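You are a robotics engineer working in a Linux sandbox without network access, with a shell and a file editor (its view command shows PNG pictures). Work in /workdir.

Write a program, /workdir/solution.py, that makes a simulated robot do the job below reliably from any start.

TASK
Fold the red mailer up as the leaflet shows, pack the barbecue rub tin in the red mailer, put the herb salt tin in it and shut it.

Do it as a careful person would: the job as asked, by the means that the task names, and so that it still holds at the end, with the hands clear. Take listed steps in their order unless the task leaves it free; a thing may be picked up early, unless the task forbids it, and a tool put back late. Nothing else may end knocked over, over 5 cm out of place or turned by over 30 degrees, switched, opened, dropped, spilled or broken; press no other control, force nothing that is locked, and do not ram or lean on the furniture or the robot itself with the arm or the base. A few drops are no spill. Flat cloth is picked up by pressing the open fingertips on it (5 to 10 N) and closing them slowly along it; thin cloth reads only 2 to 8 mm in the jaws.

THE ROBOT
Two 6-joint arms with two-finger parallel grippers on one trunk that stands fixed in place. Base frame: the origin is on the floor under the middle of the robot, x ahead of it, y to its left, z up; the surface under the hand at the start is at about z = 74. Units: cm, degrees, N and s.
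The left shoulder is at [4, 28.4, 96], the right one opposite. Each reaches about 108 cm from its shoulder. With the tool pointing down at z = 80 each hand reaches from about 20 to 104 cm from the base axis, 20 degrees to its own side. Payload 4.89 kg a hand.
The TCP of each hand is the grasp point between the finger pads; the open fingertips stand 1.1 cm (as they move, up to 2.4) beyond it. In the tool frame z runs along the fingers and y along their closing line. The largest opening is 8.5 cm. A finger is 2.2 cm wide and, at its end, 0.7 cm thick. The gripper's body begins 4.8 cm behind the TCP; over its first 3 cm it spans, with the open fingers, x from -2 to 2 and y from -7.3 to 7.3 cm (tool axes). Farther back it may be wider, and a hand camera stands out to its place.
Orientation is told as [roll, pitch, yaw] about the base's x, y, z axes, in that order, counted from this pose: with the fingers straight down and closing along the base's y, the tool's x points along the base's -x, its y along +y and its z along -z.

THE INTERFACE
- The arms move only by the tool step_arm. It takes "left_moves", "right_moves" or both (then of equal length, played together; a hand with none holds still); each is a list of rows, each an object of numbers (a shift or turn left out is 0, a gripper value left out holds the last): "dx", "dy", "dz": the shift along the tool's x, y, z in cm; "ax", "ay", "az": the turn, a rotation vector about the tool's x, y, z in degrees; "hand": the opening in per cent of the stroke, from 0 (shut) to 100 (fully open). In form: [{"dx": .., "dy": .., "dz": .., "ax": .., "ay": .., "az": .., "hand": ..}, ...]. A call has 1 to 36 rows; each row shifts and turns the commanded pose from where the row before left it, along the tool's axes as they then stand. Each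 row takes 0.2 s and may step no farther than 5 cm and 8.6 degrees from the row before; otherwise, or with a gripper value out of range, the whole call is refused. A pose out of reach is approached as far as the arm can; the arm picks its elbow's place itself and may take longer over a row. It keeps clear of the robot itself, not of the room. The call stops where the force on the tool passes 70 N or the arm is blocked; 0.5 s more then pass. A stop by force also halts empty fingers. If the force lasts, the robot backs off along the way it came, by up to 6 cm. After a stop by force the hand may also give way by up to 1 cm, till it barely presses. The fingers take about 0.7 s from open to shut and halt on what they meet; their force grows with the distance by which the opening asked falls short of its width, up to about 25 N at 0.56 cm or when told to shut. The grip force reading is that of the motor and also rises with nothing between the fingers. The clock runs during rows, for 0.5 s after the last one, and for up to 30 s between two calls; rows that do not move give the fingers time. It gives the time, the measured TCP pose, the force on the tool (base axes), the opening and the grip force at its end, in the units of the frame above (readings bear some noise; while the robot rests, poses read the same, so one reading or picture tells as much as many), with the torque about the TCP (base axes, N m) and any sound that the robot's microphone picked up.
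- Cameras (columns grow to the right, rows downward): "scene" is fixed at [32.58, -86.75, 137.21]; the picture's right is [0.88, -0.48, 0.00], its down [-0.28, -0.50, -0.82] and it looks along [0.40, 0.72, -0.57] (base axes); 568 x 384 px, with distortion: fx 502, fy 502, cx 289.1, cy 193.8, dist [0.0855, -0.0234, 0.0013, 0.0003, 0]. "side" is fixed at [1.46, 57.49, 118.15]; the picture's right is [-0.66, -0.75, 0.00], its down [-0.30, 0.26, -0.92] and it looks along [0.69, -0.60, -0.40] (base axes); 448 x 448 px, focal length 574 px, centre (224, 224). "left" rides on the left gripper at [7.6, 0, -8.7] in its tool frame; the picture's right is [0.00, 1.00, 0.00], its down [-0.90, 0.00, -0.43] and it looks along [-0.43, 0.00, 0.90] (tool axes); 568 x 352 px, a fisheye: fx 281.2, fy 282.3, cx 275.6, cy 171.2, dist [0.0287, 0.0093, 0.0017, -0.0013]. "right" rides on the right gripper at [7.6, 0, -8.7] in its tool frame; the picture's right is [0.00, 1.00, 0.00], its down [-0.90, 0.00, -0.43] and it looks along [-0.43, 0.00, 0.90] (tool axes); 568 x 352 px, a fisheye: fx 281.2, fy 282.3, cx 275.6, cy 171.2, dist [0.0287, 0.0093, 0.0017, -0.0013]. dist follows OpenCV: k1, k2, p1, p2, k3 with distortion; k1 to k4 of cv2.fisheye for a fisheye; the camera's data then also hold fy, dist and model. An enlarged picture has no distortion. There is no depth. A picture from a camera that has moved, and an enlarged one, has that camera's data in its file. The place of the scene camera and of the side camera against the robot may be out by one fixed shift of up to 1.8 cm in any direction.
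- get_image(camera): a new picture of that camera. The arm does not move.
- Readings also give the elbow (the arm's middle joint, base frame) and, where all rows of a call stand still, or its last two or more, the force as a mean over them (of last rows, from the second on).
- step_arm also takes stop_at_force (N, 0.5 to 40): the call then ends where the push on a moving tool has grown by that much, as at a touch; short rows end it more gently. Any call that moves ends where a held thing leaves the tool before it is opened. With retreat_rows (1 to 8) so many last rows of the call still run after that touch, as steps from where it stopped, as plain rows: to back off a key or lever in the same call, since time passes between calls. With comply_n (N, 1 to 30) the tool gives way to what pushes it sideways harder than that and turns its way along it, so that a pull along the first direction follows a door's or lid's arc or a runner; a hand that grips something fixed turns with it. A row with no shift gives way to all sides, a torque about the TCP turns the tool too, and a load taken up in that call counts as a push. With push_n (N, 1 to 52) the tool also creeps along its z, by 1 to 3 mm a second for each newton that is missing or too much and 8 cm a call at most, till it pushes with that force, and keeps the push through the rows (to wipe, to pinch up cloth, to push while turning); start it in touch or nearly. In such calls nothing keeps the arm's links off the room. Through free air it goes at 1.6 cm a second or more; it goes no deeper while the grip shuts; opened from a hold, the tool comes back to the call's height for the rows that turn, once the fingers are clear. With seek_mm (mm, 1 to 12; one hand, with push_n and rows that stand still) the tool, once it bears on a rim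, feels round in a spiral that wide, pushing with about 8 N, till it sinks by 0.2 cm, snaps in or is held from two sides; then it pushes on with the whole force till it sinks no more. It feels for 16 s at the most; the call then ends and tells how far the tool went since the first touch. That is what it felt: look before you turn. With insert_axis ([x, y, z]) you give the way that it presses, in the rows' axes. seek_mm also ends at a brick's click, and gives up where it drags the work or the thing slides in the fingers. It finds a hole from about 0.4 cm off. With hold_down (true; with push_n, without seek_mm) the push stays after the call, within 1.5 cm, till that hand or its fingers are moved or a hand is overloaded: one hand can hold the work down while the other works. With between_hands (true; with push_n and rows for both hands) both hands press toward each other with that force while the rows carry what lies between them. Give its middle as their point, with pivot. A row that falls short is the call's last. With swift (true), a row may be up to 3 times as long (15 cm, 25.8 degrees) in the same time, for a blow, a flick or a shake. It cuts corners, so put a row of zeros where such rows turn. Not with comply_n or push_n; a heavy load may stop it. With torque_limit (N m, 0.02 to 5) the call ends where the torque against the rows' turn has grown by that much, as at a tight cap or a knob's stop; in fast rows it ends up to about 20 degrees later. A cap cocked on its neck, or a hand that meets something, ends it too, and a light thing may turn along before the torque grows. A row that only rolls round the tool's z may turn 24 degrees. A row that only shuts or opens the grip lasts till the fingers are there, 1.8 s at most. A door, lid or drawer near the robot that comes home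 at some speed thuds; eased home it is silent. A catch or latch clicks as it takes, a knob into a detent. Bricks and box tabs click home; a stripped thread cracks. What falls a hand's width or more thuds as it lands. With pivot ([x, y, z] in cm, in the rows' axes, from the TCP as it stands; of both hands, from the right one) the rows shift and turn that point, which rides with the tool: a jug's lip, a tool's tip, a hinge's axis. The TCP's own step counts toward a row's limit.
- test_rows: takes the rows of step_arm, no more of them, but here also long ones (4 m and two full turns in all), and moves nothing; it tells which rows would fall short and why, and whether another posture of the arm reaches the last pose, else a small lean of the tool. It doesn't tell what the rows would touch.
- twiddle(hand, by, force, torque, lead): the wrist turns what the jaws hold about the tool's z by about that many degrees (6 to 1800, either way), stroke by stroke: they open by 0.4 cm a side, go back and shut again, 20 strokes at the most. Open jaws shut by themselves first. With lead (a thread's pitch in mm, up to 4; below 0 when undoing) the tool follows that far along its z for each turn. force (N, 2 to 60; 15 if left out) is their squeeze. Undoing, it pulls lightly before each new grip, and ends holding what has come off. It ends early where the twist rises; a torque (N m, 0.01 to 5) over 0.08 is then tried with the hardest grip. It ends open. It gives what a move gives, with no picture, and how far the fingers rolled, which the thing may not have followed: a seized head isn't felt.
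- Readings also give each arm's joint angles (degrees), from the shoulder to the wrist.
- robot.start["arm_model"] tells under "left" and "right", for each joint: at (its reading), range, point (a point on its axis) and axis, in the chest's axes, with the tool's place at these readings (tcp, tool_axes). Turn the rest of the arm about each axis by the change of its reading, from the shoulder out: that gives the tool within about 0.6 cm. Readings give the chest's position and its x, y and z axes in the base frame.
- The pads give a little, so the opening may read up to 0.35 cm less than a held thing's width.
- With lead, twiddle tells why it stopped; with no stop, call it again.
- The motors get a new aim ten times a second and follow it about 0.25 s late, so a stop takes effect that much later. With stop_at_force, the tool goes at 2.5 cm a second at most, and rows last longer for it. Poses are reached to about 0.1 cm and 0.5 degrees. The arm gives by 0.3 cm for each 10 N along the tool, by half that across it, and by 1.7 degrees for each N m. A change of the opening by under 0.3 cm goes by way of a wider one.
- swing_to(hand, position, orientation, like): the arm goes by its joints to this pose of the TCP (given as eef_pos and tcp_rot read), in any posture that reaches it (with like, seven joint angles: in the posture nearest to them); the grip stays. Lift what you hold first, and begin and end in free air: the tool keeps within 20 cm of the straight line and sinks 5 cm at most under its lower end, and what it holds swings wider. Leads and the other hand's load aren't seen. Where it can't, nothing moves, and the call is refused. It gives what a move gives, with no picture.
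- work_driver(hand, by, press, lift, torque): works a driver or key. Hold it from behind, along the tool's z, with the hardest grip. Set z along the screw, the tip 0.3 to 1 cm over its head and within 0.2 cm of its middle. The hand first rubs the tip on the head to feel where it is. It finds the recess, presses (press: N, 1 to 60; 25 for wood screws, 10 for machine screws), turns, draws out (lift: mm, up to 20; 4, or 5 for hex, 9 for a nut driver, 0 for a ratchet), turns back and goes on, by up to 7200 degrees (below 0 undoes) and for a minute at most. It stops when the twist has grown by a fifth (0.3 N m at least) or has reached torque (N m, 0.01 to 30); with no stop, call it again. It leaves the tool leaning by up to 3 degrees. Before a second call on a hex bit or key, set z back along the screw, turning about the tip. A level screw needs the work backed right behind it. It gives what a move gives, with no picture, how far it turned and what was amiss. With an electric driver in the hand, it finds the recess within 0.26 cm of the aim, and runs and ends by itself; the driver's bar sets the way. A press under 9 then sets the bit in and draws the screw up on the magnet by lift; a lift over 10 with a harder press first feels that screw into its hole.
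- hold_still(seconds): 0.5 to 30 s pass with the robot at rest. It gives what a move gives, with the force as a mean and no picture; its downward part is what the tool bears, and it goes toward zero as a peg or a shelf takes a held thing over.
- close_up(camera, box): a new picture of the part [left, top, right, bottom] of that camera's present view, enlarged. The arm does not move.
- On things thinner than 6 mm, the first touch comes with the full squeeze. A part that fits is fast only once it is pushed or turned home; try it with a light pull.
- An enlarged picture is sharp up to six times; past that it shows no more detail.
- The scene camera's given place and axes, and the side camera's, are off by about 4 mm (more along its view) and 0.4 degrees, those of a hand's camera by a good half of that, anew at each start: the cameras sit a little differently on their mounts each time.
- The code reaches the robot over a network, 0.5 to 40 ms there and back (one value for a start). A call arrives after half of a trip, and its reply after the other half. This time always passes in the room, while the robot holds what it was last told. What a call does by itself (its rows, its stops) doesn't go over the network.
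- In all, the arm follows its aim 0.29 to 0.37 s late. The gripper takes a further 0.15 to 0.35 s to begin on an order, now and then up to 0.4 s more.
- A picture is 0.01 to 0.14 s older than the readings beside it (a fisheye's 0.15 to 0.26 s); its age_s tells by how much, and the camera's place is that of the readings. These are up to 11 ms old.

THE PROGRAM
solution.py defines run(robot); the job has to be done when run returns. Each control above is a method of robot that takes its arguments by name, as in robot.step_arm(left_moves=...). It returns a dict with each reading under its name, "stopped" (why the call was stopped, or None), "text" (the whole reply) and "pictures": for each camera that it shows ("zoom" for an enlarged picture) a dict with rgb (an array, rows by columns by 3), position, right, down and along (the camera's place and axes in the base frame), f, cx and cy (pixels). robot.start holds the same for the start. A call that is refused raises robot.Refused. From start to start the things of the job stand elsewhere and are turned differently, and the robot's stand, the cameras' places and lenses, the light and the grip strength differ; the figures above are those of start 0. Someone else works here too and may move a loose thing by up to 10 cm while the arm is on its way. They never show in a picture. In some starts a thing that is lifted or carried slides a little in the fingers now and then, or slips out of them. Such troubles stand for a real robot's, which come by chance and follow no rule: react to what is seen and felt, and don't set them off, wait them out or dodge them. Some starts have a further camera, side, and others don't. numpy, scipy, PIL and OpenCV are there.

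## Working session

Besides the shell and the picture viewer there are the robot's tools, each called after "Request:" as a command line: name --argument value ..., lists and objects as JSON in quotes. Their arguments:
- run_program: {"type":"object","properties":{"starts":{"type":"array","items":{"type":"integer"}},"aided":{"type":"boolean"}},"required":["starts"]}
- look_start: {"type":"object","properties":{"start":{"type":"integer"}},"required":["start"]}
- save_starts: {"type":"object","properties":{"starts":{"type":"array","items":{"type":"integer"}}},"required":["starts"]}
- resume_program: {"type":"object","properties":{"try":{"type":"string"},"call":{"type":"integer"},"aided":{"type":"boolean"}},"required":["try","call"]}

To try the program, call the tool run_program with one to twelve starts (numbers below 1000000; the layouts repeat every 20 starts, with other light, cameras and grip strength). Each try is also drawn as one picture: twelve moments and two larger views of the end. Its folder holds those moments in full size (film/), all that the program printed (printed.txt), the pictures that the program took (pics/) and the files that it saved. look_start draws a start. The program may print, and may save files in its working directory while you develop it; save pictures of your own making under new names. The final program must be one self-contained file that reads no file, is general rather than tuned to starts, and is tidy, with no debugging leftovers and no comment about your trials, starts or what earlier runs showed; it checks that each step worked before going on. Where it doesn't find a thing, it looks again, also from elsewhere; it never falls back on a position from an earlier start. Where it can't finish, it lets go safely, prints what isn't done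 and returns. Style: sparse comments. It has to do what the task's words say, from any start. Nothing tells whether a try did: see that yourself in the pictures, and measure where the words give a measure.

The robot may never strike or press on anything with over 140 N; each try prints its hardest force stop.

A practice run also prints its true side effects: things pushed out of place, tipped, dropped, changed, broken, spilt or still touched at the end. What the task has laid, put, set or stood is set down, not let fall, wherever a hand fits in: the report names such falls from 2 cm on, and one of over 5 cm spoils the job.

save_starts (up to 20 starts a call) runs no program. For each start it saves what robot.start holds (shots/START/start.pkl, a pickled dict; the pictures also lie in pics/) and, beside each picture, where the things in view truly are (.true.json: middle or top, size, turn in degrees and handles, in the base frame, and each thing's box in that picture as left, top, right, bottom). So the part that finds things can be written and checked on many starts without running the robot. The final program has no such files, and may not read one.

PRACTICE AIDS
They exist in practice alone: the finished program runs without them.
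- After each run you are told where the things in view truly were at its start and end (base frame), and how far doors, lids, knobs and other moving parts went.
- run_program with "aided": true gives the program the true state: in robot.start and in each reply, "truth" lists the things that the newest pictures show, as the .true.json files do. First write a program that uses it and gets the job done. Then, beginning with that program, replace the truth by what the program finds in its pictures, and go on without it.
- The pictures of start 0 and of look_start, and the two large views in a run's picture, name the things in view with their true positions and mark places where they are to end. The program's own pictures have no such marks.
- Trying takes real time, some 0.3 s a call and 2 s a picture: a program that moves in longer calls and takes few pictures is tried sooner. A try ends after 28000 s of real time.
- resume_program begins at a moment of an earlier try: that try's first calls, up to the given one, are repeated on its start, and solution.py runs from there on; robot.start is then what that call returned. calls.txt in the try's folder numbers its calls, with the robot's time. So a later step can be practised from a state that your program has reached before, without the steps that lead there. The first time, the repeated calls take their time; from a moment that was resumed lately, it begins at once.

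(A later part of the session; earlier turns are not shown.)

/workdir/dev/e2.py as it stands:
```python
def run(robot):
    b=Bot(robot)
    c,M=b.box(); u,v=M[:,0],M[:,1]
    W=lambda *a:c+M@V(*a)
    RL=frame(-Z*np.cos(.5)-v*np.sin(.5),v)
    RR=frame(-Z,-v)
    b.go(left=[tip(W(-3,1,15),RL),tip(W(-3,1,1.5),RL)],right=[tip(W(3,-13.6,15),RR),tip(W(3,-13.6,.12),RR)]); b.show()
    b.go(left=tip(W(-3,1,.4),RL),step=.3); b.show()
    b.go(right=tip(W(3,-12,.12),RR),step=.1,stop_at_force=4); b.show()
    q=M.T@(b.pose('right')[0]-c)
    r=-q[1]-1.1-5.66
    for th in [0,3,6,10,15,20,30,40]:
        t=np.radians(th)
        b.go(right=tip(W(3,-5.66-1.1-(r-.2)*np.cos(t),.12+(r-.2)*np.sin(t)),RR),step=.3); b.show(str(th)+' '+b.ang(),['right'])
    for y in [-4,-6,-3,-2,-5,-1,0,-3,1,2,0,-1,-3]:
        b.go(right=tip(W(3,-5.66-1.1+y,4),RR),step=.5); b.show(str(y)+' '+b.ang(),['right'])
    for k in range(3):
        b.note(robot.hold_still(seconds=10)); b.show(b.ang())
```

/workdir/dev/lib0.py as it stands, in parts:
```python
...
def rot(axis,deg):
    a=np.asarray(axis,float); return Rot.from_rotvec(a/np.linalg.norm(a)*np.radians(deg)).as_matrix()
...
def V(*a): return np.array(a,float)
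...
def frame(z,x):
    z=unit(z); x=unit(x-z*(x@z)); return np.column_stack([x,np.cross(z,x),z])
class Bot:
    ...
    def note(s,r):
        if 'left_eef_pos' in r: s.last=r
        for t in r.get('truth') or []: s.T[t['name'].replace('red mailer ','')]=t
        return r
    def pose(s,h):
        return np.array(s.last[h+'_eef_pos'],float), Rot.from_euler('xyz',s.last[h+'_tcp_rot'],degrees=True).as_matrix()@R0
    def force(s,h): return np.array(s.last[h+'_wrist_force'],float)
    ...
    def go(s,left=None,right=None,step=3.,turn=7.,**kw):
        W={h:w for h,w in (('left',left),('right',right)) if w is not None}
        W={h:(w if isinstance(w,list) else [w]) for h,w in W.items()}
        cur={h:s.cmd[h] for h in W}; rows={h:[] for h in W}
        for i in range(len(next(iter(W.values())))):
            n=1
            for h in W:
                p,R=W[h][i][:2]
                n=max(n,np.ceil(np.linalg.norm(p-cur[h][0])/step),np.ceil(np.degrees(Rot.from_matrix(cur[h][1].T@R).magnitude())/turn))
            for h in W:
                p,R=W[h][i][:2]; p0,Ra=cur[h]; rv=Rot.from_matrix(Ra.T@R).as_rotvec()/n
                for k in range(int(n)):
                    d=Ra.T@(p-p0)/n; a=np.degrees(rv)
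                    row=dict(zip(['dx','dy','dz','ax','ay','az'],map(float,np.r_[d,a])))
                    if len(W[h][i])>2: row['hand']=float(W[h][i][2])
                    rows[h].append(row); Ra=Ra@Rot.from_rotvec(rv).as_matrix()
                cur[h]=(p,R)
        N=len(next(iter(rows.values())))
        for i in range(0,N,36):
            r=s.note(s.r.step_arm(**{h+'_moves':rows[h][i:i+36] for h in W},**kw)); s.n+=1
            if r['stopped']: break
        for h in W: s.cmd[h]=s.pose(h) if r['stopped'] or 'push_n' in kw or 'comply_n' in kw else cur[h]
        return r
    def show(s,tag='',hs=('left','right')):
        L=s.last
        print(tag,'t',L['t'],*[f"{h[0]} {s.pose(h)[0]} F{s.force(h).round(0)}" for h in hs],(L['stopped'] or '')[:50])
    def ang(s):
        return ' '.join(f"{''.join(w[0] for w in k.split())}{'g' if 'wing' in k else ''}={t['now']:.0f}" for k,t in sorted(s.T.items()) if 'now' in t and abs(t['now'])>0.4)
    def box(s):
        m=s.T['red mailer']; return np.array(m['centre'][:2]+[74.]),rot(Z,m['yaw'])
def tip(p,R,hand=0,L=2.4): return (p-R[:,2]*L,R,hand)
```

Request:
run_program --starts '[16]' --aided true

```text
start 16: the program ran to its end; ended at 70 s after 27 calls; force stops 0; side effects: gift is still touched; picture: runs/007_start16/film.png
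truly, at the start (base frame, cm): red mailer middle [61.2, -2.6, 74.1], turned -12.0 degrees; barbecue rub tin middle [54.3, 35.2, 74.9], turned -110.0 degrees; red mailer inside top [61.3, -2.2, 74.3], turned -12.0 degrees; herb salt tin middle [48.7, -37.8, 74.9], turned -135.0 degrees; red mailer left lid wing middle [53.7, 17.0, 74.1], turned to 0.0 degrees (shut 90.0, open 0.0); red mailer left back ear middle [50.9, 8.6, 74.1], turned to 0.0 degrees (shut 90.0, open 0.0); red mailer lid middle [65.0, 14.5, 74.1], turned to -0.0 degrees (shut 90.0, open 0.0); red mailer tuck flap middle [66.8, 22.6, 74.1], turned to -0.0 degrees (shut 90.0, open 0.0); red mailer back wall middle [63.1, 6.1, 74.1], turned to -0.0 degrees (shut 90.0, open 0.0); red mailer front wall middle [59.3, -11.1, 74.1], turned to 0.0 degrees (shut 90.0, open 0.0); red mailer left outer wall middle [48.0, 0.4, 74.1], turned to -0.0 degrees (shut 90.0, open 0.0); red mailer left wall top middle [44.6, 1.1, 74.1], turned to 0.0 degrees (shut 90.0, open 0.0); red mailer left inner wall middle [41.3, 1.9, 74.1], turned to 0.0 degrees (shut 90.0, open 0.0); red mailer right front ear middle [71.5, -13.7, 74.1], turned to -0.0 degrees (shut 90.0, open 0.0); red mailer left front ear middle [47.1, -8.3, 74.1], turned to -0.0 degrees (shut 90.0, open 0.0); red mailer right lid wing middle [76.2, 12.0, 74.1], turned to 0.0 degrees (shut 90.0, open 0.0)
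truly, at the end (base frame, cm): red mailer middle [61.3, -2.3, 74.1], turned -12.0 degrees; barbecue rub tin middle [54.3, 35.2, 74.9], turned -110.0 degrees; red mailer inside top [61.3, -1.9, 74.3], turned -12.0 degrees; herb salt tin middle [48.7, -37.8, 74.9], turned -135.0 degrees; red mailer front wall middle [59.4, -10.9, 74.1], turned to 0.0 degrees (shut 90.0, open 0.0); red mailer back wall middle [63.1, 6.3, 74.1], turned to 0.0 degrees (shut 90.0, open 0.0); red mailer left outer wall middle [48.1, 0.5, 74.1], turned to 0.0 degrees (shut 90.0, open 0.0); red mailer right front ear middle [71.7, -13.4, 74.1], turned to 0.0 degrees (shut 90.0, open 0.0); red mailer left back ear middle [50.9, 8.8, 74.2], turned to 0.0 degrees (shut 90.0, open 0.0); red mailer left wall top middle [44.7, 1.2, 74.1], turned to -0.0 degrees (shut 90.0, open 0.0); red mailer left front ear middle [47.2, -8.2, 74.1], turned to 0.0 degrees (shut 90.0, open 0.0); red mailer right outer wall middle [74.5, -5.2, 74.1], turned to 0.0 degrees (shut 90.0, open 0.0); red mailer lid middle [64.9, 14.7, 74.1], turned to -0.0 degrees (shut 90.0, open 0.0); red mailer right back ear middle [75.3, 3.5, 74.1], turned to 0.0 degrees (shut 90.0, open 0.0); red mailer left inner wall middle [41.3, 1.9, 74.1], turned to 0.0 degrees (shut 90.0, open 0.0); red mailer left lid wing middle [53.7, 17.2, 74.1], turned to 0.0 degrees (shut 90.0, open 0.0)
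truly, parts that move: red mailer left lid wing turns from 90 (shut) to 0 (open) degrees: 0 at the start, 0 to 0 on the way, 0 at the end; red mailer left back ear turns from 90 (shut) to 0 (open) degrees: 0 at the start, 0 to 0 on the way, 0 at the end; red mailer lid turns from 90 (shut) to 0 (open) degrees: -0 at the start, -0 to -0 on the way, -0 at the end; red mailer tuck flap turns from 90 (shut) to 0 (open) degrees: -0 at the start, -0 to -0 on the way, -0 at the end; red mailer back wall turns from 90 (shut) to 0 (open) degrees: -0 at the start, -0 to -0 on the way, 0 at the end; red mailer front wall turns from 90 (shut) to 0 (open) degrees: 0 at the start, 0 to 0 on the way, 0 at the end; red mailer left outer wall turns from 90 (shut) to 0 (open) degrees: -0 at the start, -0 to -0 on the way, 0 at the end; red mailer left wall top turns from 90 (shut) to 0 (open) degrees: 0 at the start, 0 to 0 on the way, -0 at the end
 t 4.7 l [58.7   0.21 77.53] F[1. 1. 0.] r [ 61.45 -16.5   76.7 ] F[ 1.  0. -0.] 
 t 6.2 l [58.69  0.12 76.88] F[-1. -0.  9.] r [ 61.36 -16.52  76.72] F[-0. -0.  0.] 
 t 8.9 l [58.72  0.2  76.93] F[-0.  2.  1.] r [ 61.48 -15.9   76.56] F[-0. -1. -1.] stopped in row 11 (right hand): the force on the t
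0  t 9.8 r [ 61.41 -15.71  76.53] F[-0.  1.  0.] 
3  t 10.9 r [ 61.42 -15.7   76.84] F[1. 0. 0.] 
6  t 11.9 r [ 61.42 -15.7   77.15] F[-0.  1. -1.] 
10  t 13.0 r [ 61.45 -15.58  77.58] F[-0. -0. -0.] 
15  t 14.1 r [ 61.47 -15.5   78.06] F[ 0. -0.  0.] 
20  t 15.1 r [ 61.51 -15.3   78.55] F[ 1. -1. -0.] 
30  t 16.6 r [ 61.64 -14.87  79.52] F[-1.  0.  0.] 
40  t 18.1 r [ 61.69 -14.27  80.38] F[-0. -1. -1.] 
-4  t 19.1 r [ 61.85 -13.72  80.39] F[ 0. -0. -0.] 
-6  t 20.6 r [ 61.48 -15.76  80.44] F[ 0. -0.  1.] 
-3  t 22.7 r [ 62.02 -12.71  80.42] F[ 0.  0. -1.] 
-2  t 23.7 r [ 62.3  -11.83  80.43] F[-1. -0.  1.] 
-5  t 25.8 r [ 61.65 -14.75  80.44] F[ 0.  0. -1.] 
-1  t 28.1 r [ 62.49 -10.76  80.43] F[-2.  0.  1.] 
0  t 29.1 r [62.65 -9.85 80.33] F[-0.  0. -0.] 
-3  t 31.0 r [ 62.12 -12.77  80.46] F[-0.  0. -0.] 
1  t 33.3 r [62.87 -8.82 80.42] F[ 0. -0. -1.] 
2  t 34.3 r [63.17 -7.86 80.45] F[ 0. -1. -0.] 
0  t 35.8 r [62.66 -9.79 80.5 ] F[-0.  0. -1.] 
-1  t 36.9 r [ 62.51 -10.76  80.49] F[ 0. -1.  1.] 
-3  t 38.3 r [ 62.03 -12.75  80.43] F[0. 0. 1.] 
 t 48.9 l [58.71  0.18 76.93] F[ 0. -0.  0.] r [ 62.03 -12.74  80.43] F[ 0. -1. -0.] 
 t 59.4 l [58.71  0.18 76.93] F[0. 1. 1.] r [ 62.03 -12.74  80.43] F[-1. -1.  0.] 
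 t 69.9 l [58.71  0.18 76.93] F[-0.  1.  2.] r [ 62.03 -12.74  80.43] F[ 0. -0.  0.]
```

```bash
cd /workdir; python3 - <<'E'
s=open('dev/e2.py').read()
s=s.replace("    b.go(left=tip(W(-3,1,.4),RL),step=.3); b.show()\n","""    for k in range(3):
        b.note(robot.step_arm(right_moves=[{}])); print(b.pose('right')[0]-b.cmd['right'][0])
    b.go(left=tip(W(-3,1,.4),RL),step=.3,stop_at_force=5); b.show()
    b.note(robot.step_arm(left_moves=[{}]*3,push_n=20,hold_down=True,insert_axis=list(map(float,RL.T@-Z)))); b.show()
""")
open('dev/e2.py','w').write(s)
E
cat dev/lib0.py dev/e2.py > solution.py
```

```text
(no output)
```

Request:
run_program --starts '[16]' --aided true

```text
start 16: the program ran to its end; ended at 74 s after 31 calls; force stops 0; side effects: gift is still touched; picture: runs/008_start16/film.png
truly, at the start (base frame, cm): red mailer middle [61.2, -2.6, 74.1], turned -12.0 degrees; barbecue rub tin middle [54.3, 35.2, 74.9], turned -110.0 degrees; red mailer inside top [61.3, -2.2, 74.3], turned -12.0 degrees; herb salt tin middle [48.7, -37.8, 74.9], turned -135.0 degrees; red mailer left lid wing middle [53.7, 17.0, 74.1], turned to 0.0 degrees (shut 90.0, open 0.0); red mailer left back ear middle [50.9, 8.6, 74.1], turned to 0.0 degrees (shut 90.0, open 0.0); red mailer lid middle [65.0, 14.5, 74.1], turned to -0.0 degrees (shut 90.0, open 0.0); red mailer tuck flap middle [66.8, 22.6, 74.1], turned to -0.0 degrees (shut 90.0, open 0.0); red mailer back wall middle [63.1, 6.1, 74.1], turned to -0.0 degrees (shut 90.0, open 0.0); red mailer front wall middle [59.3, -11.1, 74.1], turned to 0.0 degrees (shut 90.0, open 0.0); red mailer left outer wall middle [48.0, 0.4, 74.1], turned to -0.0 degrees (shut 90.0, open 0.0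); red mailer left wall top middle [44.6, 1.1, 74.1], turned to 0.0 degrees (shut 90.0, open 0.0); red mailer left inner wall middle [41.3, 1.9, 74.1], turned to 0.0 degrees (shut 90.0, open 0.0); red mailer right front ear middle [71.5, -13.7, 74.1], turned to -0.0 degrees (shut 90.0, open 0.0); red mailer left front ear middle [47.1, -8.3, 74.1], turned to -0.0 degrees (shut 90.0, open 0.0); red mailer right lid wing middle [76.2, 12.0, 74.1], turned to 0.0 degrees (shut 90.0, open 0.0)
truly, at the end (base frame, cm): red mailer middle [61.3, -2.6, 74.1], turned -12.0 degrees; barbecue rub tin middle [54.3, 35.2, 74.9], turned -110.0 degrees; red mailer inside top [61.4, -2.2, 74.3], turned -12.0 degrees; herb salt tin middle [48.7, -37.8, 74.9], turned -135.0 degrees; red mailer front wall middle [59.4, -11.1, 74.1], turned to 0.0 degrees (shut 90.0, open 0.0); red mailer back wall middle [63.2, 6.0, 74.1], turned to 0.0 degrees (shut 90.0, open 0.0); red mailer left outer wall middle [48.1, 0.3, 74.2], turned to 0.0 degrees (shut 90.0, open 0.0); red mailer right front ear middle [71.6, -13.7, 74.2], turned to 0.0 degrees (shut 90.0, open 0.0); red mailer left back ear middle [51.0, 8.6, 74.2], turned to 0.0 degrees (shut 90.0, open 0.0); red mailer left wall top middle [44.7, 1.1, 74.2], turned to -0.0 degrees (shut 90.0, open 0.0); red mailer left front ear middle [47.2, -8.3, 74.2], turned to 0.0 degrees (shut 90.0, open 0.0); red mailer right outer wall middle [74.5, -5.5, 74.1], turned to 0.0 degrees (shut 90.0, open 0.0); red mailer lid middle [65.1, 14.5, 74.2], turned to -0.0 degrees (shut 90.0, open 0.0); red mailer right back ear middle [75.4, 3.2, 74.2], turned to 0.0 degrees (shut 90.0, open 0.0); red mailer left inner wall middle [41.4, 1.8, 74.2], turned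 to -0.0 degrees (shut 90.0, open 0.0); red mailer left lid wing middle [53.8, 17.0, 74.1], turned to 0.0 degrees (shut 90.0, open 0.0)
truly, parts that move: red mailer left lid wing turns from 90 (shut) to 0 (open) degrees: 0 at the start, 0 to 0 on the way, 0 at the end; red mailer left back ear turns from 90 (shut) to 0 (open) degrees: 0 at the start, 0 to 0 on the way, 0 at the end; red mailer lid turns from 90 (shut) to 0 (open) degrees: -0 at the start, -0 to -0 on the way, -0 at the end; red mailer tuck flap turns from 90 (shut) to 0 (open) degrees: -0 at the start, -0 to -0 on the way, -0 at the end; red mailer back wall turns from 90 (shut) to 0 (open) degrees: -0 at the start, -0 to -0 on the way, 0 at the end; red mailer front wall turns from 90 (shut) to 0 (open) degrees: 0 at the start, 0 to 0 on the way, 0 at the end; red mailer left outer wall turns from 90 (shut) to 0 (open) degrees: -0 at the start, -0 to -0 on the way, 0 at the end; red mailer left wall top turns from 90 (shut) to 0 (open) degrees: 0 at the start, 0 to 0 on the way, -0 at the end
 t 4.8 l [58.72  0.15 77.53] F[1. 1. 0.] r [ 61.41 -16.45  76.72] F[ 1.  0. -0.] 
[0.09 0.05 0.19]
[0.09 0.05 0.19]
[0.09 0.05 0.19]
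 t 8.8 l [58.74  0.14 76.91] F[ 0. -0.  0.] r [ 61.39 -16.48  76.71] F[-0.  0. -0.] stopped in row 4 (left hand): the force on the too
 t 10.1 l [58.74  0.16 76.86] F[-7.  1. 19.] r [ 61.36 -16.47  76.74] F[-0. -0.  0.] 
 t 14.2 l [58.75  0.15 76.86] F[-6.  2. 20.] r [ 61.62 -15.02  76.69] F[-0.  0.  0.] 
0  t 15.0 r [ 61.76 -14.85  76.72] F[-0. -1.  0.] 
3  t 15.9 r [ 61.69 -14.85  77.01] F[0. 0. 0.] 
6  t 16.8 r [ 61.66 -14.83  77.26] F[ 0. -0.  0.] 
10  t 17.8 r [ 61.73 -14.75  77.65] F[0. 0. 0.] 
15  t 18.9 r [ 61.68 -14.67  78.08] F[ 0.  1. -0.] 
20  t 19.9 r [ 61.8  -14.59  78.57] F[0. 0. 1.] 
30  t 21.2 r [ 61.81 -14.19  79.31] F[-0.  0.  1.] 
40  t 22.5 r [ 61.94 -13.68  80.04] F[-0. -1.  1.] 
-4  t 23.6 r [ 61.95 -13.84  80.65] F[-0.  0.  0.] 
-6  t 25.0 r [ 61.53 -15.69  80.65] F[ 0. -0.  0.] 
-3  t 27.1 r [ 62.16 -12.76  80.62] F[-1.  1. -0.] 
-2  t 28.1 r [ 62.34 -11.82  80.59] F[-0.  0. -0.] 
-5  t 30.2 r [ 61.76 -14.76  80.67] F[0. 0. 0.] 
-1  t 32.5 r [ 62.52 -10.83  80.63] F[-0.  0. -0.] 
0  t 33.6 r [62.8  -9.88 80.64] F[-0. -0.  0.] 
-3  t 35.4 r [ 62.11 -12.79  80.64] F[ 0. -1. -0.] 
1  t 37.8 r [62.98 -8.88 80.62] F[0. 0. 0.] 
2  t 38.9 r [63.15 -7.9  80.61] F[-0.  1. -0.] 
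0  t 40.4 r [62.77 -9.88 80.7 ] F[-1.  1. -1.] 
-1  t 41.4 r [ 62.55 -10.84  80.63] F[0. 0. 0.] 
-3  t 42.9 r [ 62.11 -12.72  80.64] F[-1. -2.  0.] 
 t 53.4 l [58.79  0.13 76.84] F[-3.  1. 20.] r [ 62.11 -12.7   80.63] F[-0. -0.  0.] 
 t 63.9 l [58.8   0.13 76.84] F[-4.  0. 20.] r [ 62.11 -12.7   80.63] F[-0.  0.  0.] 
 t 74.4 l [58.81  0.13 76.84] F[-3.  0. 20.] r [ 62.11 -12.7   80.63] F[-0.  0.  0.]
```

```bash
cd /workdir; python3 - <<'E'
s=open('dev/lib0.py').read()
s=s.replace("        for h in W: s.cmd[h]=s.pose(h) if r['stopped'] or 'push_n' in kw or 'comply_n' in kw else cur[h]\n",
"""        for h in W:
            p,R=s.pose(h); F=s.force(h); Fz=R[:,2]*(F@R[:,2]); free=p-(.03*Fz+.015*(F-Fz) if np.linalg.norm(F)>2.5 else 0)
            far=np.linalg.norm(cur[h][0]-s.cmd[h][0])
            if r['stopped'] or 'push_n' in kw or 'comply_n' in kw or np.linalg.norm(cur[h][0]-free)>.5: s.cmd[h]=(free,R)
            else:
                g=min(.9,.25+far/15); Rc=cur[h][1]
                s.cmd[h]=(cur[h][0]+g*(free-cur[h][0]),Rc@Rot.from_rotvec(.3*Rot.from_matrix(Rc.T@R).as_rotvec()).as_matrix())
""")
s=s.replace("    def ang(s):","""    def hold(s,h,n=20,d=-Z):
        R=s.pose(h)[1]
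        s.note(s.r.step_arm(**{h+'_moves':[{}]*3},push_n=n,hold_down=True,insert_axis=list(map(float,R.T@d)))); s.cmd[h]=s.pose(h)
    def ang(s):""")
open('dev/lib0.py','w').write(s)
s=open('dev/e2.py').read()
s=s.replace("""    for k in range(3):
        b.note(robot.step_arm(right_moves=[{}])); print(b.pose('right')[0]-b.cmd['right'][0])
""","").replace("tip(W(3,-13.6,.12),RR)]","tip(W(3,-13.6,1),RR)]").replace("    b.go(right=tip(W(3,-12,.12)","    b.go(right=tip(W(3,-13.6,.05),RR),step=.5); b.show()\n    b.go(right=tip(W(3,-12,.05)")
open('dev/e2.py','w').write(s)
E
cat dev/lib0.py dev/e2.py > solution.py
```

```text
(no output)
```

Request:
run_program --starts '[16]' --aided true

```text
start 16: the program ran to its end; ended at 73 s after 29 calls; force stops 0; side effects: gift is still touched; picture: runs/009_start16/film.png
truly, at the start (base frame, cm): red mailer middle [61.2, -2.6, 74.1], turned -12.0 degrees; barbecue rub tin middle [54.3, 35.2, 74.9], turned -110.0 degrees; red mailer inside top [61.3, -2.2, 74.3], turned -12.0 degrees; herb salt tin middle [48.7, -37.8, 74.9], turned -135.0 degrees; red mailer left lid wing middle [53.7, 17.0, 74.1], turned to 0.0 degrees (shut 90.0, open 0.0); red mailer left back ear middle [50.9, 8.6, 74.1], turned to 0.0 degrees (shut 90.0, open 0.0); red mailer lid middle [65.0, 14.5, 74.1], turned to -0.0 degrees (shut 90.0, open 0.0); red mailer tuck flap middle [66.8, 22.6, 74.1], turned to -0.0 degrees (shut 90.0, open 0.0); red mailer back wall middle [63.1, 6.1, 74.1], turned to -0.0 degrees (shut 90.0, open 0.0); red mailer front wall middle [59.3, -11.1, 74.1], turned to 0.0 degrees (shut 90.0, open 0.0); red mailer left outer wall middle [48.0, 0.4, 74.1], turned to -0.0 degrees (shut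 90.0, open 0.0); red mailer left wall top middle [44.6, 1.1, 74.1], turned to 0.0 degrees (shut 90.0, open 0.0); red mailer left inner wall middle [41.3, 1.9, 74.1], turned to 0.0 degrees (shut 90.0, open 0.0); red mailer right front ear middle [71.5, -13.7, 74.1], turned to -0.0 degrees (shut 90.0, open 0.0); red mailer left front ear middle [47.1, -8.3, 74.1], turned to -0.0 degrees (shut 90.0, open 0.0); red mailer right lid wing middle [76.2, 12.0, 74.1], turned to 0.0 degrees (shut 90.0, open 0.0)
truly, at the end (base frame, cm): red mailer middle [61.3, -2.5, 74.1], turned -12.0 degrees; barbecue rub tin middle [54.3, 35.2, 74.9], turned -110.0 degrees; red mailer inside top [61.4, -2.1, 74.3], turned -12.0 degrees; herb salt tin middle [48.7, -37.8, 74.9], turned -135.0 degrees; red mailer front wall middle [59.5, -11.1, 74.1], turned to 0.0 degrees (shut 90.0, open 0.0); red mailer back wall middle [63.2, 6.1, 74.1], turned to 0.0 degrees (shut 90.0, open 0.0); red mailer left outer wall middle [48.1, 0.3, 74.2], turned to 0.0 degrees (shut 90.0, open 0.0); red mailer right front ear middle [71.7, -13.7, 74.2], turned to 0.0 degrees (shut 90.0, open 0.0); red mailer left back ear middle [50.9, 8.6, 74.2], turned to 0.0 degrees (shut 90.0, open 0.0); red mailer left wall top middle [44.7, 1.1, 74.2], turned to -0.0 degrees (shut 90.0, open 0.0); red mailer left front ear middle [47.3, -8.4, 74.2], turned to 0.0 degrees (shut 90.0, open 0.0); red mailer right outer wall middle [74.5, -5.4, 74.1], turned to 0.0 degrees (shut 90.0, open 0.0); red mailer lid middle [65.0, 14.5, 74.2], turned to -0.0 degrees (shut 90.0, open 0.0); red mailer right back ear middle [75.4, 3.3, 74.2], turned to 0.0 degrees (shut 90.0, open 0.0); red mailer left inner wall middle [41.4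, 1.8, 74.2], turned to -0.0 degrees (shut 90.0, open 0.0); red mailer left lid wing middle [53.8, 17.0, 74.1], turned to 0.0 degrees (shut 90.0, open 0.0)
truly, parts that move: red mailer left lid wing turns from 90 (shut) to 0 (open) degrees: 0 at the start, 0 to 0 on the way, 0 at the end; red mailer left back ear turns from 90 (shut) to 0 (open) degrees: 0 at the start, 0 to 0 on the way, 0 at the end; red mailer lid turns from 90 (shut) to 0 (open) degrees: -0 at the start, -0 to -0 on the way, -0 at the end; red mailer tuck flap turns from 90 (shut) to 0 (open) degrees: -0 at the start, -0 to -0 on the way, -0 at the end; red mailer back wall turns from 90 (shut) to 0 (open) degrees: -0 at the start, -0 to -0 on the way, 0 at the end; red mailer front wall turns from 90 (shut) to 0 (open) degrees: 0 at the start, 0 to 8.3 on the way, 0 at the end; red mailer left outer wall turns from 90 (shut) to 0 (open) degrees: -0 at the start, -0 to -0 on the way, 0 at the end; red mailer left wall top turns from 90 (shut) to 0 (open) degrees: 0 at the start, 0 to 0 on the way, -0 at the end
 t 4.7 l [58.69  0.21 77.54] F[1. 1. 0.] r [ 61.39 -16.48  77.56] F[ 1.  0. -0.] 
 t 6.3 l [58.74  0.07 76.9 ] F[ 0. -1.  1.] r [ 61.39 -16.49  77.57] F[0. 0. 0.] stopped in row 4 (left hand): the force on the too
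 t 7.6 l [58.74  0.08 76.85] F[-5.  2. 21.] r [ 61.35 -16.49  77.6 ] F[ 0.  0. -0.] 
 t 8.9 l [58.74  0.08 76.85] F[-6.  2. 21.] r [ 61.25 -16.59  76.54] F[-0.  0. -0.] 
 t 11.3 l [58.75  0.08 76.85] F[-4.  2. 21.] r [ 61.37 -15.95  76.52] F[-1. -1. -0.] stopped in row 10 (right hand): the force on the t
0  t 12.2 r [ 61.44 -15.95  76.51] F[-2. -4.  0.] 
3 fw=2 t 13.3 r [ 61.49 -15.89  76.77] F[ 0. -6. -1.] 
6 fw=5 t 14.3 r [ 61.48 -15.89  77.08] F[ 1. -5. -2.] 
10 fw=8 t 15.4 r [ 61.48 -15.82  77.45] F[-0. -6. -2.] 
15  t 16.5 r [ 61.56 -15.49  78.13] F[ 1.  1. -0.] 
20  t 17.5 r [ 61.59 -15.39  78.6 ] F[ 0.  0. -0.] 
30  t 19.0 r [ 61.65 -14.95  79.56] F[ 0. -0.  0.] 
40  t 20.5 r [ 61.82 -14.35  80.42] F[ 0.  1. -0.] 
-4  t 21.5 r [ 61.89 -13.74  80.43] F[1. 0. 0.] 
-6  t 23.2 r [ 61.5  -15.69  80.47] F[-0.  0.  0.] 
-3  t 25.1 r [ 62.16 -12.81  80.38] F[ 1. -1.  1.] 
-2  t 26.4 r [ 62.29 -11.79  80.42] F[ 0. -0.  0.] 
-5  t 28.2 r [ 61.67 -14.67  80.48] F[-0.  0.  0.] 
-1  t 30.5 r [ 62.52 -10.82  80.47] F[-1. -0.  0.] 
0  t 31.8 r [62.68 -9.83 80.45] F[-0. -0. -0.] 
-3  t 33.6 r [ 62.1  -12.71  80.47] F[-0.  0. -0.] 
1  t 35.9 r [62.96 -8.85 80.41] F[-0. -1. -1.] 
2  t 37.0 r [63.14 -7.84 80.42] F[0. 0. 0.] 
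0  t 38.6 r [62.74 -9.77 80.44] F[1. 0. 0.] 
-1  t 39.9 r [ 62.49 -10.81  80.42] F[-0. -0. -0.] 
-3  t 41.3 r [ 62.05 -12.72  80.44] F[-1. -1.  1.] 
 t 51.9 l [58.8   0.12 76.85] F[-3.  1. 20.] r [ 62.05 -12.71  80.44] F[-0.  0.  0.] 
 t 62.4 l [58.81  0.11 76.85] F[-4.  2. 20.] r [ 62.05 -12.71  80.44] F[-0. -1.  0.] 
 t 72.9 l [58.82  0.11 76.85] F[-3.  2. 20.] r [ 62.05 -12.71  80.44] F[-1.  1.  0.]
```

```bash
cd /workdir; cat > dev/e2.py <<'E'
def run(robot):
    b=Bot(robot)
    c,M=b.box(); u,v=M[:,0],M[:,1]
    W=lambda *a:c+M@V(*a)
    RL=frame(-Z*np.cos(.5)-v*np.sin(.5),v)
    RR=frame(-Z,-v); R2=frame(-Z*np.cos(.4)+v*np.sin(.4),-v)
    b.go(left=[tip(W(-3,1,15),RL),tip(W(-3,1,1.5),RL)],right=[tip(W(3,-13.6,15),RR),tip(W(3,-13.6,1),RR)])
    b.go(left=tip(W(-3,1,.4),RL),step=.3,stop_at_force=5); b.hold('left')
    def lift(th,pre):
        b.go(right=tip(W(3,-13.6,.6),RR))
        b.go(right=tip(W(3,-13.6,-.3),RR),step=.2,stop_at_force=2.5)
        b.go(right=tip(W(3,-12,-.02),RR),step=.1,stop_at_force=5); b.show('edge',['right'])
        q=M.T@(b.pose('right')[0]-c)
        r=-q[1]-1.1-5.66-pre
        b.go(right=[tip(W(3,-5.66-1.1-r*np.cos(t),-.02+r*np.sin(t)),RR) for t in np.radians(np.linspace(0,th,8))]); b.show(b.ang(),['right'])
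        b.go(right=tip(W(3,-14,r*np.sin(np.radians(th))),RR)); b.show(b.ang(),['right'])
    for pre in (.15,.25,.35):
        lift(30,pre)
        if b.T['front wall']['now']>5: break
    b.go(right=tip(W(3,-14,.6),R2))
    for y,z in [(-4,.6),(-6,.6),(-3,1),(-2,2),(-5,2),(-1,3),(0,3),(-4,3),(1,3),(2,3),(0,3),(-1,3),(-4,3)]:
        b.go(right=tip(W(3,-5.66-1.1+y,z),R2),step=.5); b.show(str(y)+' '+b.ang(),['right'])
    for k in range(3):
        b.note(robot.hold_still(seconds=10)); b.show(b.ang())
E
cat dev/lib0.py dev/e2.py > solution.py
```

```text
(no output)
```

Request:
run_program --starts '[16]' --aided true

```text
start 16: the program ran to its end; ended at 90 s after 35 calls; force stops 0; side effects: gift is still touched; picture: runs/010_start16/film.png
truly, at the start (base frame, cm): red mailer middle [61.2, -2.6, 74.1], turned -12.0 degrees; barbecue rub tin middle [54.3, 35.2, 74.9], turned -110.0 degrees; red mailer inside top [61.3, -2.2, 74.3], turned -12.0 degrees; herb salt tin middle [48.7, -37.8, 74.9], turned -135.0 degrees; red mailer left lid wing middle [53.7, 17.0, 74.1], turned to 0.0 degrees (shut 90.0, open 0.0); red mailer left back ear middle [50.9, 8.6, 74.1], turned to 0.0 degrees (shut 90.0, open 0.0); red mailer lid middle [65.0, 14.5, 74.1], turned to -0.0 degrees (shut 90.0, open 0.0); red mailer tuck flap middle [66.8, 22.6, 74.1], turned to -0.0 degrees (shut 90.0, open 0.0); red mailer back wall middle [63.1, 6.1, 74.1], turned to -0.0 degrees (shut 90.0, open 0.0); red mailer front wall middle [59.3, -11.1, 74.1], turned to 0.0 degrees (shut 90.0, open 0.0); red mailer left outer wall middle [48.0, 0.4, 74.1], turned to -0.0 degrees (shut 90.0, open 0.0); red mailer left wall top middle [44.6, 1.1, 74.1], turned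 to 0.0 degrees (shut 90.0, open 0.0); red mailer left inner wall middle [41.3, 1.9, 74.1], turned to 0.0 degrees (shut 90.0, open 0.0); red mailer right front ear middle [71.5, -13.7, 74.1], turned to -0.0 degrees (shut 90.0, open 0.0); red mailer left front ear middle [47.1, -8.3, 74.1], turned to -0.0 degrees (shut 90.0, open 0.0); red mailer right lid wing middle [76.2, 12.0, 74.1], turned to 0.0 degrees (shut 90.0, open 0.0)
truly, at the end (base frame, cm): red mailer middle [61.4, -2.4, 74.1], turned -12.0 degrees; barbecue rub tin middle [54.3, 35.2, 74.9], turned -110.0 degrees; red mailer inside top [61.5, -2.0, 74.3], turned -12.0 degrees; herb salt tin middle [48.7, -37.8, 74.9], turned -135.0 degrees; red mailer front wall middle [59.6, -11.0, 74.1], turned to 0.0 degrees (shut 90.0, open 0.0); red mailer back wall middle [63.2, 6.2, 74.2], turned to 0.0 degrees (shut 90.0, open 0.0); red mailer left outer wall middle [48.2, 0.3, 74.2], turned to 0.0 degrees (shut 90.0, open 0.0); red mailer right front ear middle [71.9, -13.4, 74.2], turned to 0.0 degrees (shut 90.0, open 0.0); red mailer left back ear middle [50.9, 8.6, 74.2], turned to 0.0 degrees (shut 90.0, open 0.0); red mailer left wall top middle [44.8, 1.0, 74.2], turned to -0.0 degrees (shut 90.0, open 0.0); red mailer left front ear middle [47.4, -8.4, 74.2], turned to 0.0 degrees (shut 90.0, open 0.0); red mailer lid middle [64.9, 14.7, 74.2], turned to -0.0 degrees (shut 90.0, open 0.0); red mailer right outer wall middle [74.6, -5.2, 74.2], turned to 0.0 degrees (shut 90.0, open 0.0); red mailer right back ear middle [75.4, 3.5, 74.2], turned to 0.0 degrees (shut 90.0, open 0.0); red mailer left inner wall middle [41.4, 1.7, 74.2], turned to -0.0 degrees (shut 90.0, open 0.0); red mailer left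 lid wing middle [53.6, 17.0, 74.2], turned to -0.0 degrees (shut 90.0, open 0.0)
truly, parts that move: red mailer left lid wing turns from 90 (shut) to 0 (open) degrees: 0 at the start, 0 to 0 on the way, -0 at the end; red mailer left back ear turns from 90 (shut) to 0 (open) degrees: 0 at the start, 0 to 0 on the way, 0 at the end; red mailer lid turns from 90 (shut) to 0 (open) degrees: -0 at the start, -0 to -0 on the way, -0 at the end; red mailer tuck flap turns from 90 (shut) to 0 (open) degrees: -0 at the start, -0 to -0 on the way, -0 at the end; red mailer back wall turns from 90 (shut) to 0 (open) degrees: -0 at the start, -0 to 0.1 on the way, 0 at the end; red mailer front wall turns from 90 (shut) to 0 (open) degrees: 0 at the start, 0 to 0 on the way, 0 at the end; red mailer left outer wall turns from 90 (shut) to 0 (open) degrees: -0 at the start, -0 to -0 on the way, 0 at the end; red mailer left wall top turns from 90 (shut) to 0 (open) degrees: 0 at the start, 0 to 0 on the way, -0 at the end
edge t 12.7 r [ 61.4  -15.94  76.41] F[-1. -1.  0.] stopped in row 10 (right hand): the force on the t
 t 14.9 r [ 61.63 -15.04  79.39] F[-0.  0.  0.] 
 t 15.8 r [ 61.21 -16.86  79.44] F[1. 0. 1.] 
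edge t 19.4 r [ 61.31 -16.49  76.44] F[-0.  0. -0.] stopped in row 3 (right hand): the force on the to
 t 21.7 r [ 61.54 -15.39  79.6 ] F[-1. -0.  0.] 
 t 22.5 r [ 61.21 -16.93  79.67] F[ 0. -0. -0.] 
edge t 27.7 r [ 61.39 -15.87  76.42] F[ 0. -0. -1.] stopped in row 10 (right hand): the force on the t
 t 29.9 r [ 61.73 -14.86  79.32] F[0. 1. 0.] 
 t 30.8 r [ 61.19 -16.85  79.31] F[ 0. -1. -0.] 
-4  t 35.2 r [ 61.7  -14.76  76.85] F[-1. -3.  2.] 
-6  t 36.7 r [ 61.32 -16.56  76.81] F[ 0. -1.  1.] 
-3  t 38.9 r [ 61.94 -13.71  77.2 ] F[ 0. -0.  0.] 
-2  t 40.2 r [ 62.11 -12.72  78.3 ] F[ 0. -0. -1.] 
-5  t 42.1 r [ 61.43 -15.66  78.19] F[ 0.  0. -0.] 
-1  t 44.5 r [ 62.32 -11.73  79.24] F[-0. -0. -0.] 
0  t 46.7 r [ 62.56 -10.8   79.31] F[-1. -1.  1.] 
-4  t 49.0 r [ 61.75 -14.73  79.19] F[ 1. -0.  0.] 
1  t 51.9 r [62.72 -9.85 79.24] F[-0.  0.  0.] 
2  t 53.1 r [62.95 -8.75 79.21] F[-0. -0.  0.] 
0  t 54.8 r [ 62.58 -10.74  79.18] F[ 0. -1.  0.] 
-1  t 56.1 r [ 62.38 -11.72  79.21] F[ 0. -1.  1.] 
-4  t 58.1 r [ 61.69 -14.67  79.18] F[-1.  0. -0.] 
 t 68.7 l [58.85  0.24 76.87] F[-1.  2. 21.] r [ 61.69 -14.65  79.18] F[-0.  0. -1.] 
 t 79.2 l [58.85  0.24 76.87] F[-1.  1. 20.] r [ 61.69 -14.65  79.18] F[-1. -1.  0.] 
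 t 89.7 l [58.85  0.23 76.87] F[-2.  2. 20.] r [ 61.69 -14.65  79.18] F[-1.  0.  1.]
```

```bash
cd /workdir; cat > dev/e2.py <<'E'
def run(robot):
    b=Bot(robot)
    c,M=b.box(); u,v=M[:,0],M[:,1]
    W=lambda *a:c+M@V(*a)
    RL=frame(-Z*np.cos(.5)-v*np.sin(.5),v)
    RR=frame(-Z,-v); R2=frame(-Z*np.cos(.4)+v*np.sin(.4),-v)
    b.go(left=[tip(W(-3,1,15),RL),tip(W(-3,1,1.5),RL)],right=[tip(W(3,-13.6,15),RR),tip(W(3,-13.6,1),RR)])
    b.go(left=tip(W(-3,1,.4),RL),step=.3,stop_at_force=5); b.hold('left',25)
    def lift(N,lean):
        R=rot(u,lean)@RR
        k=R@V(-1.1,0,2.4)
        P=lambda y,z:(W(3,y,z)-k,R,0)
        q=lambda:M.T@(b.pose('right')[0]+b.pose('right')[1]@V(-1.1,0,2.4)-c)
        z0=max(0,2.2*np.sin(np.radians(lean)))+.04
        b.go(right=P(-12.6,.8)); b.go(right=P(-12.6,z0),step=.3)
        b.go(right=P(-11.2,z0),step=.1,stop_at_force=5)
        y=q()[1]
        for i in range(4):
            F=M.T@b.force('right')
            if -F[1]>N*.8: break
            y+=(N+F[1])*.02
            b.go(right=P(y,z0))
        r=-y-5.66+.0
        print('N',N,'lean',lean,q(),(M.T@b.force('right')).round(0))
        for th in (4,8,13,19,26,34):
            t=np.radians(th)
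            b.go(right=P(-5.66-r*np.cos(t),z0+r*np.sin(t)),step=.3)
            F=M.T@b.force('right'); print('   ',th,b.T['front wall']['now'],q(),F.round(0))
            n=-F[1]*np.cos(t)+F[2]*np.sin(t)
            if n<1.5: break
            r-=np.clip((N-n)*.015,-.1,.1)
        b.go(right=P(-13,q()[2])); print('  ->',b.ang())
        return b.T['front wall']['now']>5
    for N,lean in ((10,0),(15,0),(10,-10),(6,0)):
        if lift(N,lean): break
    else: return
    b.go(right=tip(W(3,-14,.6),R2))
    for y,z in [(-4,.6),(-6,.6),(-3,1),(-2,2),(-5,2),(-1,3),(0,3),(-4,3),(1,3),(2,3),(0,3),(-1,3),(-4,3)]:
        b.go(right=tip(W(3,-5.66-1.1+y,z),R2),step=.5); print(y,b.ang(),(M.T@b.force('right')).round(1))
    for k in range(3):
        b.note(robot.hold_still(seconds=10)); print(b.ang())
E
cat dev/lib0.py dev/e2.py > solution.py
```

```text
(no output)
```

Request:
run_program --starts '[16]' --aided true

```text
start 16: the program ran to its end; ended at 93 s after 44 calls; force stops 0; side effects: gift is still touched; picture: runs/011_start16/film.png
truly, at the start (base frame, cm): red mailer middle [61.2, -2.6, 74.1], turned -12.0 degrees; barbecue rub tin middle [54.3, 35.2, 74.9], turned -110.0 degrees; red mailer inside top [61.3, -2.2, 74.3], turned -12.0 degrees; herb salt tin middle [48.7, -37.8, 74.9], turned -135.0 degrees; red mailer left lid wing middle [53.7, 17.0, 74.1], turned to 0.0 degrees (shut 90.0, open 0.0); red mailer left back ear middle [50.9, 8.6, 74.1], turned to 0.0 degrees (shut 90.0, open 0.0); red mailer lid middle [65.0, 14.5, 74.1], turned to -0.0 degrees (shut 90.0, open 0.0); red mailer tuck flap middle [66.8, 22.6, 74.1], turned to -0.0 degrees (shut 90.0, open 0.0); red mailer back wall middle [63.1, 6.1, 74.1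], turned to -0.0 degrees (shut 90.0, open 0.0); red mailer front wall middle [59.3, -11.1, 74.1], turned to 0.0 degrees (shut 90.0, open 0.0); red mailer left outer wall middle [48.0, 0.4, 74.1], turned to -0.0 degrees (shut 90.0, open 0.0); red mailer left wall top middle [44.6, 1.1, 74.1], turned to 0.0 degrees (shut 90.0, open 0.0); red mailer left inner wall middle [41.3, 1.9, 74.1], turned to 0.0 degrees (shut 90.0, open 0.0); red mailer right front ear middle [71.5, -13.7, 74.1], turned to -0.0 degrees (shut 90.0, open 0.0); red mailer left front ear middle [47.1, -8.3, 74.1], turned to -0.0 degrees (shut 90.0, open 0.0); red mailer right lid wing middle [76.2, 12.0, 74.1], turned to 0.0 degrees (shut 90.0, open 0.0)
truly, at the end (base frame, cm): red mailer middle [61.5, -2.3, 74.1], turned -11.0 degrees; barbecue rub tin middle [54.3, 35.2, 74.9], turned -110.0 degrees; red mailer inside top [61.6, -1.9, 74.3], turned -11.0 degrees; herb salt tin middle [48.7, -37.8, 74.9], turned -135.0 degrees; red mailer front wall middle [60.1, -9.6, 76.7], turned to 55.6 degrees (shut 90.0, open 0.0); red mailer back wall middle [63.1, 6.4, 74.1], turned to 0.0 degrees (shut 90.0, open 0.0); red mailer left outer wall middle [48.2, 0.2, 74.2], turned to 0.1 degrees (shut 90.0, open 0.0); red mailer right front ear middle [72.4, -11.8, 76.6], turned to 0.0 degrees (shut 90.0, open 0.0); red mailer left back ear middle [50.8, 8.6, 74.2], turned to 0.0 degrees (shut 90.0, open 0.0); red mailer left front ear middle [47.9, -7.2, 76.6], turned to 0.0 degrees (shut 90.0, open 0.0); red mailer left wall top middle [44.8, 0.9, 74.2], turned to -0.0 degrees (shut 90.0, open 0.0); red mailer lid middle [64.7, 14.9, 74.2], turned to -0.0 degrees (shut 90.0, open 0.0); red mailer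 right outer wall middle [74.8, -4.8, 74.2], turned to 0.1 degrees (shut 90.0, open 0.0); red mailer right back ear middle [75.4, 3.9, 74.2], turned to 0.0 degrees (shut 90.0, open 0.0); red mailer left inner wall middle [41.5, 1.5, 74.2], turned to -0.0 degrees (shut 90.0, open 0.0); red mailer left lid wing middle [53.4, 17.0, 74.2], turned to -0.0 degrees (shut 90.0, open 0.0)
truly, parts that move: red mailer left lid wing turns from 90 (shut) to 0 (open) degrees: 0 at the start, 0 to 0 on the way, -0 at the end; red mailer left back ear turns from 90 (shut) to 0 (open) degrees: 0 at the start, 0 to 0 on the way, 0 at the end; red mailer lid turns from 90 (shut) to 0 (open) degrees: -0 at the start, -0 to -0 on the way, -0 at the end; red mailer tuck flap turns from 90 (shut) to 0 (open) degrees: -0 at the start, -0 to -0 on the way, -0 at the end; red mailer back wall turns from 90 (shut) to 0 (open) degrees: -0 at the start, -0 to 0.1 on the way, 0 at the end; red mailer front wall turns from 90 (shut) to 0 (open) degrees: 0 at the start, 0 to 112.5 on the way, 55.6 at the end; red mailer left outer wall turns from 90 (shut) to 0 (open) degrees: -0 at the start, -0 to 0.1 on the way, 0.1 at the end; red mailer left wall top turns from 90 (shut) to 0 (open) degrees: 0 at the start, 0 to 0 on the way, -0 at the end
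N 10 lean 0 [  3.09 -11.87   0.02] [ 1. -8.  0.]
    4 2.8 [  3.15 -11.79   0.33] [  2. -10.  -1.]
    8 6.6 [  3.15 -11.75   0.74] [ 4. -9. -2.]
    13 10.4 [  3.06 -11.68   1.22] [ 3. -9. -1.]
    19 0.0 [  3.   -11.08   2.  ] [0. 0. 0.]
  -> 
N 15 lean 0 [  3.03 -11.65   0.08] [  3. -14.   4.]
    4 2.2 [  3.09 -11.55   0.32] [  5. -14.  -1.]
    8 5.7 [  3.14 -11.46   0.69] [  3. -13.  -1.]
    13 10.3 [  3.13 -11.37   1.22] [  4. -14.  -1.]
    19 15.9 [  3.17 -11.18   1.81] [  6. -15.   0.]
    26 23.0 [  3.16 -10.9    2.55] [  6. -16.   2.]
    34 31.1 [  3.13 -10.48   3.35] [  5. -16.   4.]
  -> fw=10
-4 fw=28 [-0.5 -8.6  0.3]
-6 fw=12 [-1.   0.3  0.4]
-3 fw=41 [-0.3 -6.4  0.4]
-2 fw=53 [ 1.  -3.5 -1.2]
-5 fw=27 [-0.   0.5 -0.1]
-1 fw=66 [-1.1 -4.2 -0.4]
0 fw=79 [ 0.1 -7.6  0.9]
-4 fw=41 [ 0.1  0.4 -0.2]
1 fw=96 [ 0.9 -5.3  2. ]
2 fw=112 [-0.7 -5.9 -0.1]
0 fw=82 [ 1.4 -3.2  1.5]
-1 fw=67 [ 0.4 -1.  -1.4]
-4 fw=56 [ 0.3 -0.3  0.8]
fw=56
fw=56
fw=56
```

```bash
cd /workdir; tail -5 runs/011_start16/calls.txt; cat > dev/e3.py <<'E'
def run(robot):
    b=Bot(robot)
    c,M=b.box(); u,v=M[:,0],M[:,1]
    W=lambda *a:c+M@V(*a)
    RL=frame(-Z*np.cos(.6)-v*np.sin(.6),v)
    b.go(left=[tip(W(-5,1,2),RL),tip(W(-5,4,2),RL)])
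    b.go(left=tip(W(-5,4,.4),RL),step=.3,stop_at_force=5); b.hold('left',25)
    def P(th,r=4.5):
        t=np.radians(th); R=rot(u,np.clip(120-th,-0,40))@frame(-Z,-v)
        d=V(0,-np.cos(t),np.sin(t)); n=V(0,np.sin(t),np.cos(t))
        k=V(-1.1,0,2.4)
        if th>120: k=V(-1.1+2.2*0,0,2.4)
        return (W(*(V(6,-5.66,.14)+d*r-n*.14))-R@k,R,0)
    b.go(right=P(40))
    cur=40
    for th,wait in ((90,0),(90,25),(112,0),(112,25),(130,0),(150,0),(150,25),(165,0),(172,0),(172,25)):
        b.go(right=[P(a) for a in np.linspace(cur,th,8)])
        a1=b.T['front wall']['now']; F=(M.T@b.force('right')).round(1)
        if wait:
            r=b.note(robot.hold_still(seconds=wait)); F=(M.T@b.force('right')).round(1)
        cur=b.T['front wall']['now']*.35
        b.go(right=[P(a) for a in np.linspace(th,cur,8)]); a2=b.T['front wall']['now']
        b.note(robot.hold_still(seconds=5))
        print(th,wait,a1,F,'->',a2,b.ang())
E
cat dev/lib0.py dev/e3.py > solution.py
```

```text
40 59.5 s step_arm
41 61.4 s step_arm
42 71.9 s hold_still
43 82.4 s hold_still
44 92.9 s hold_still
```

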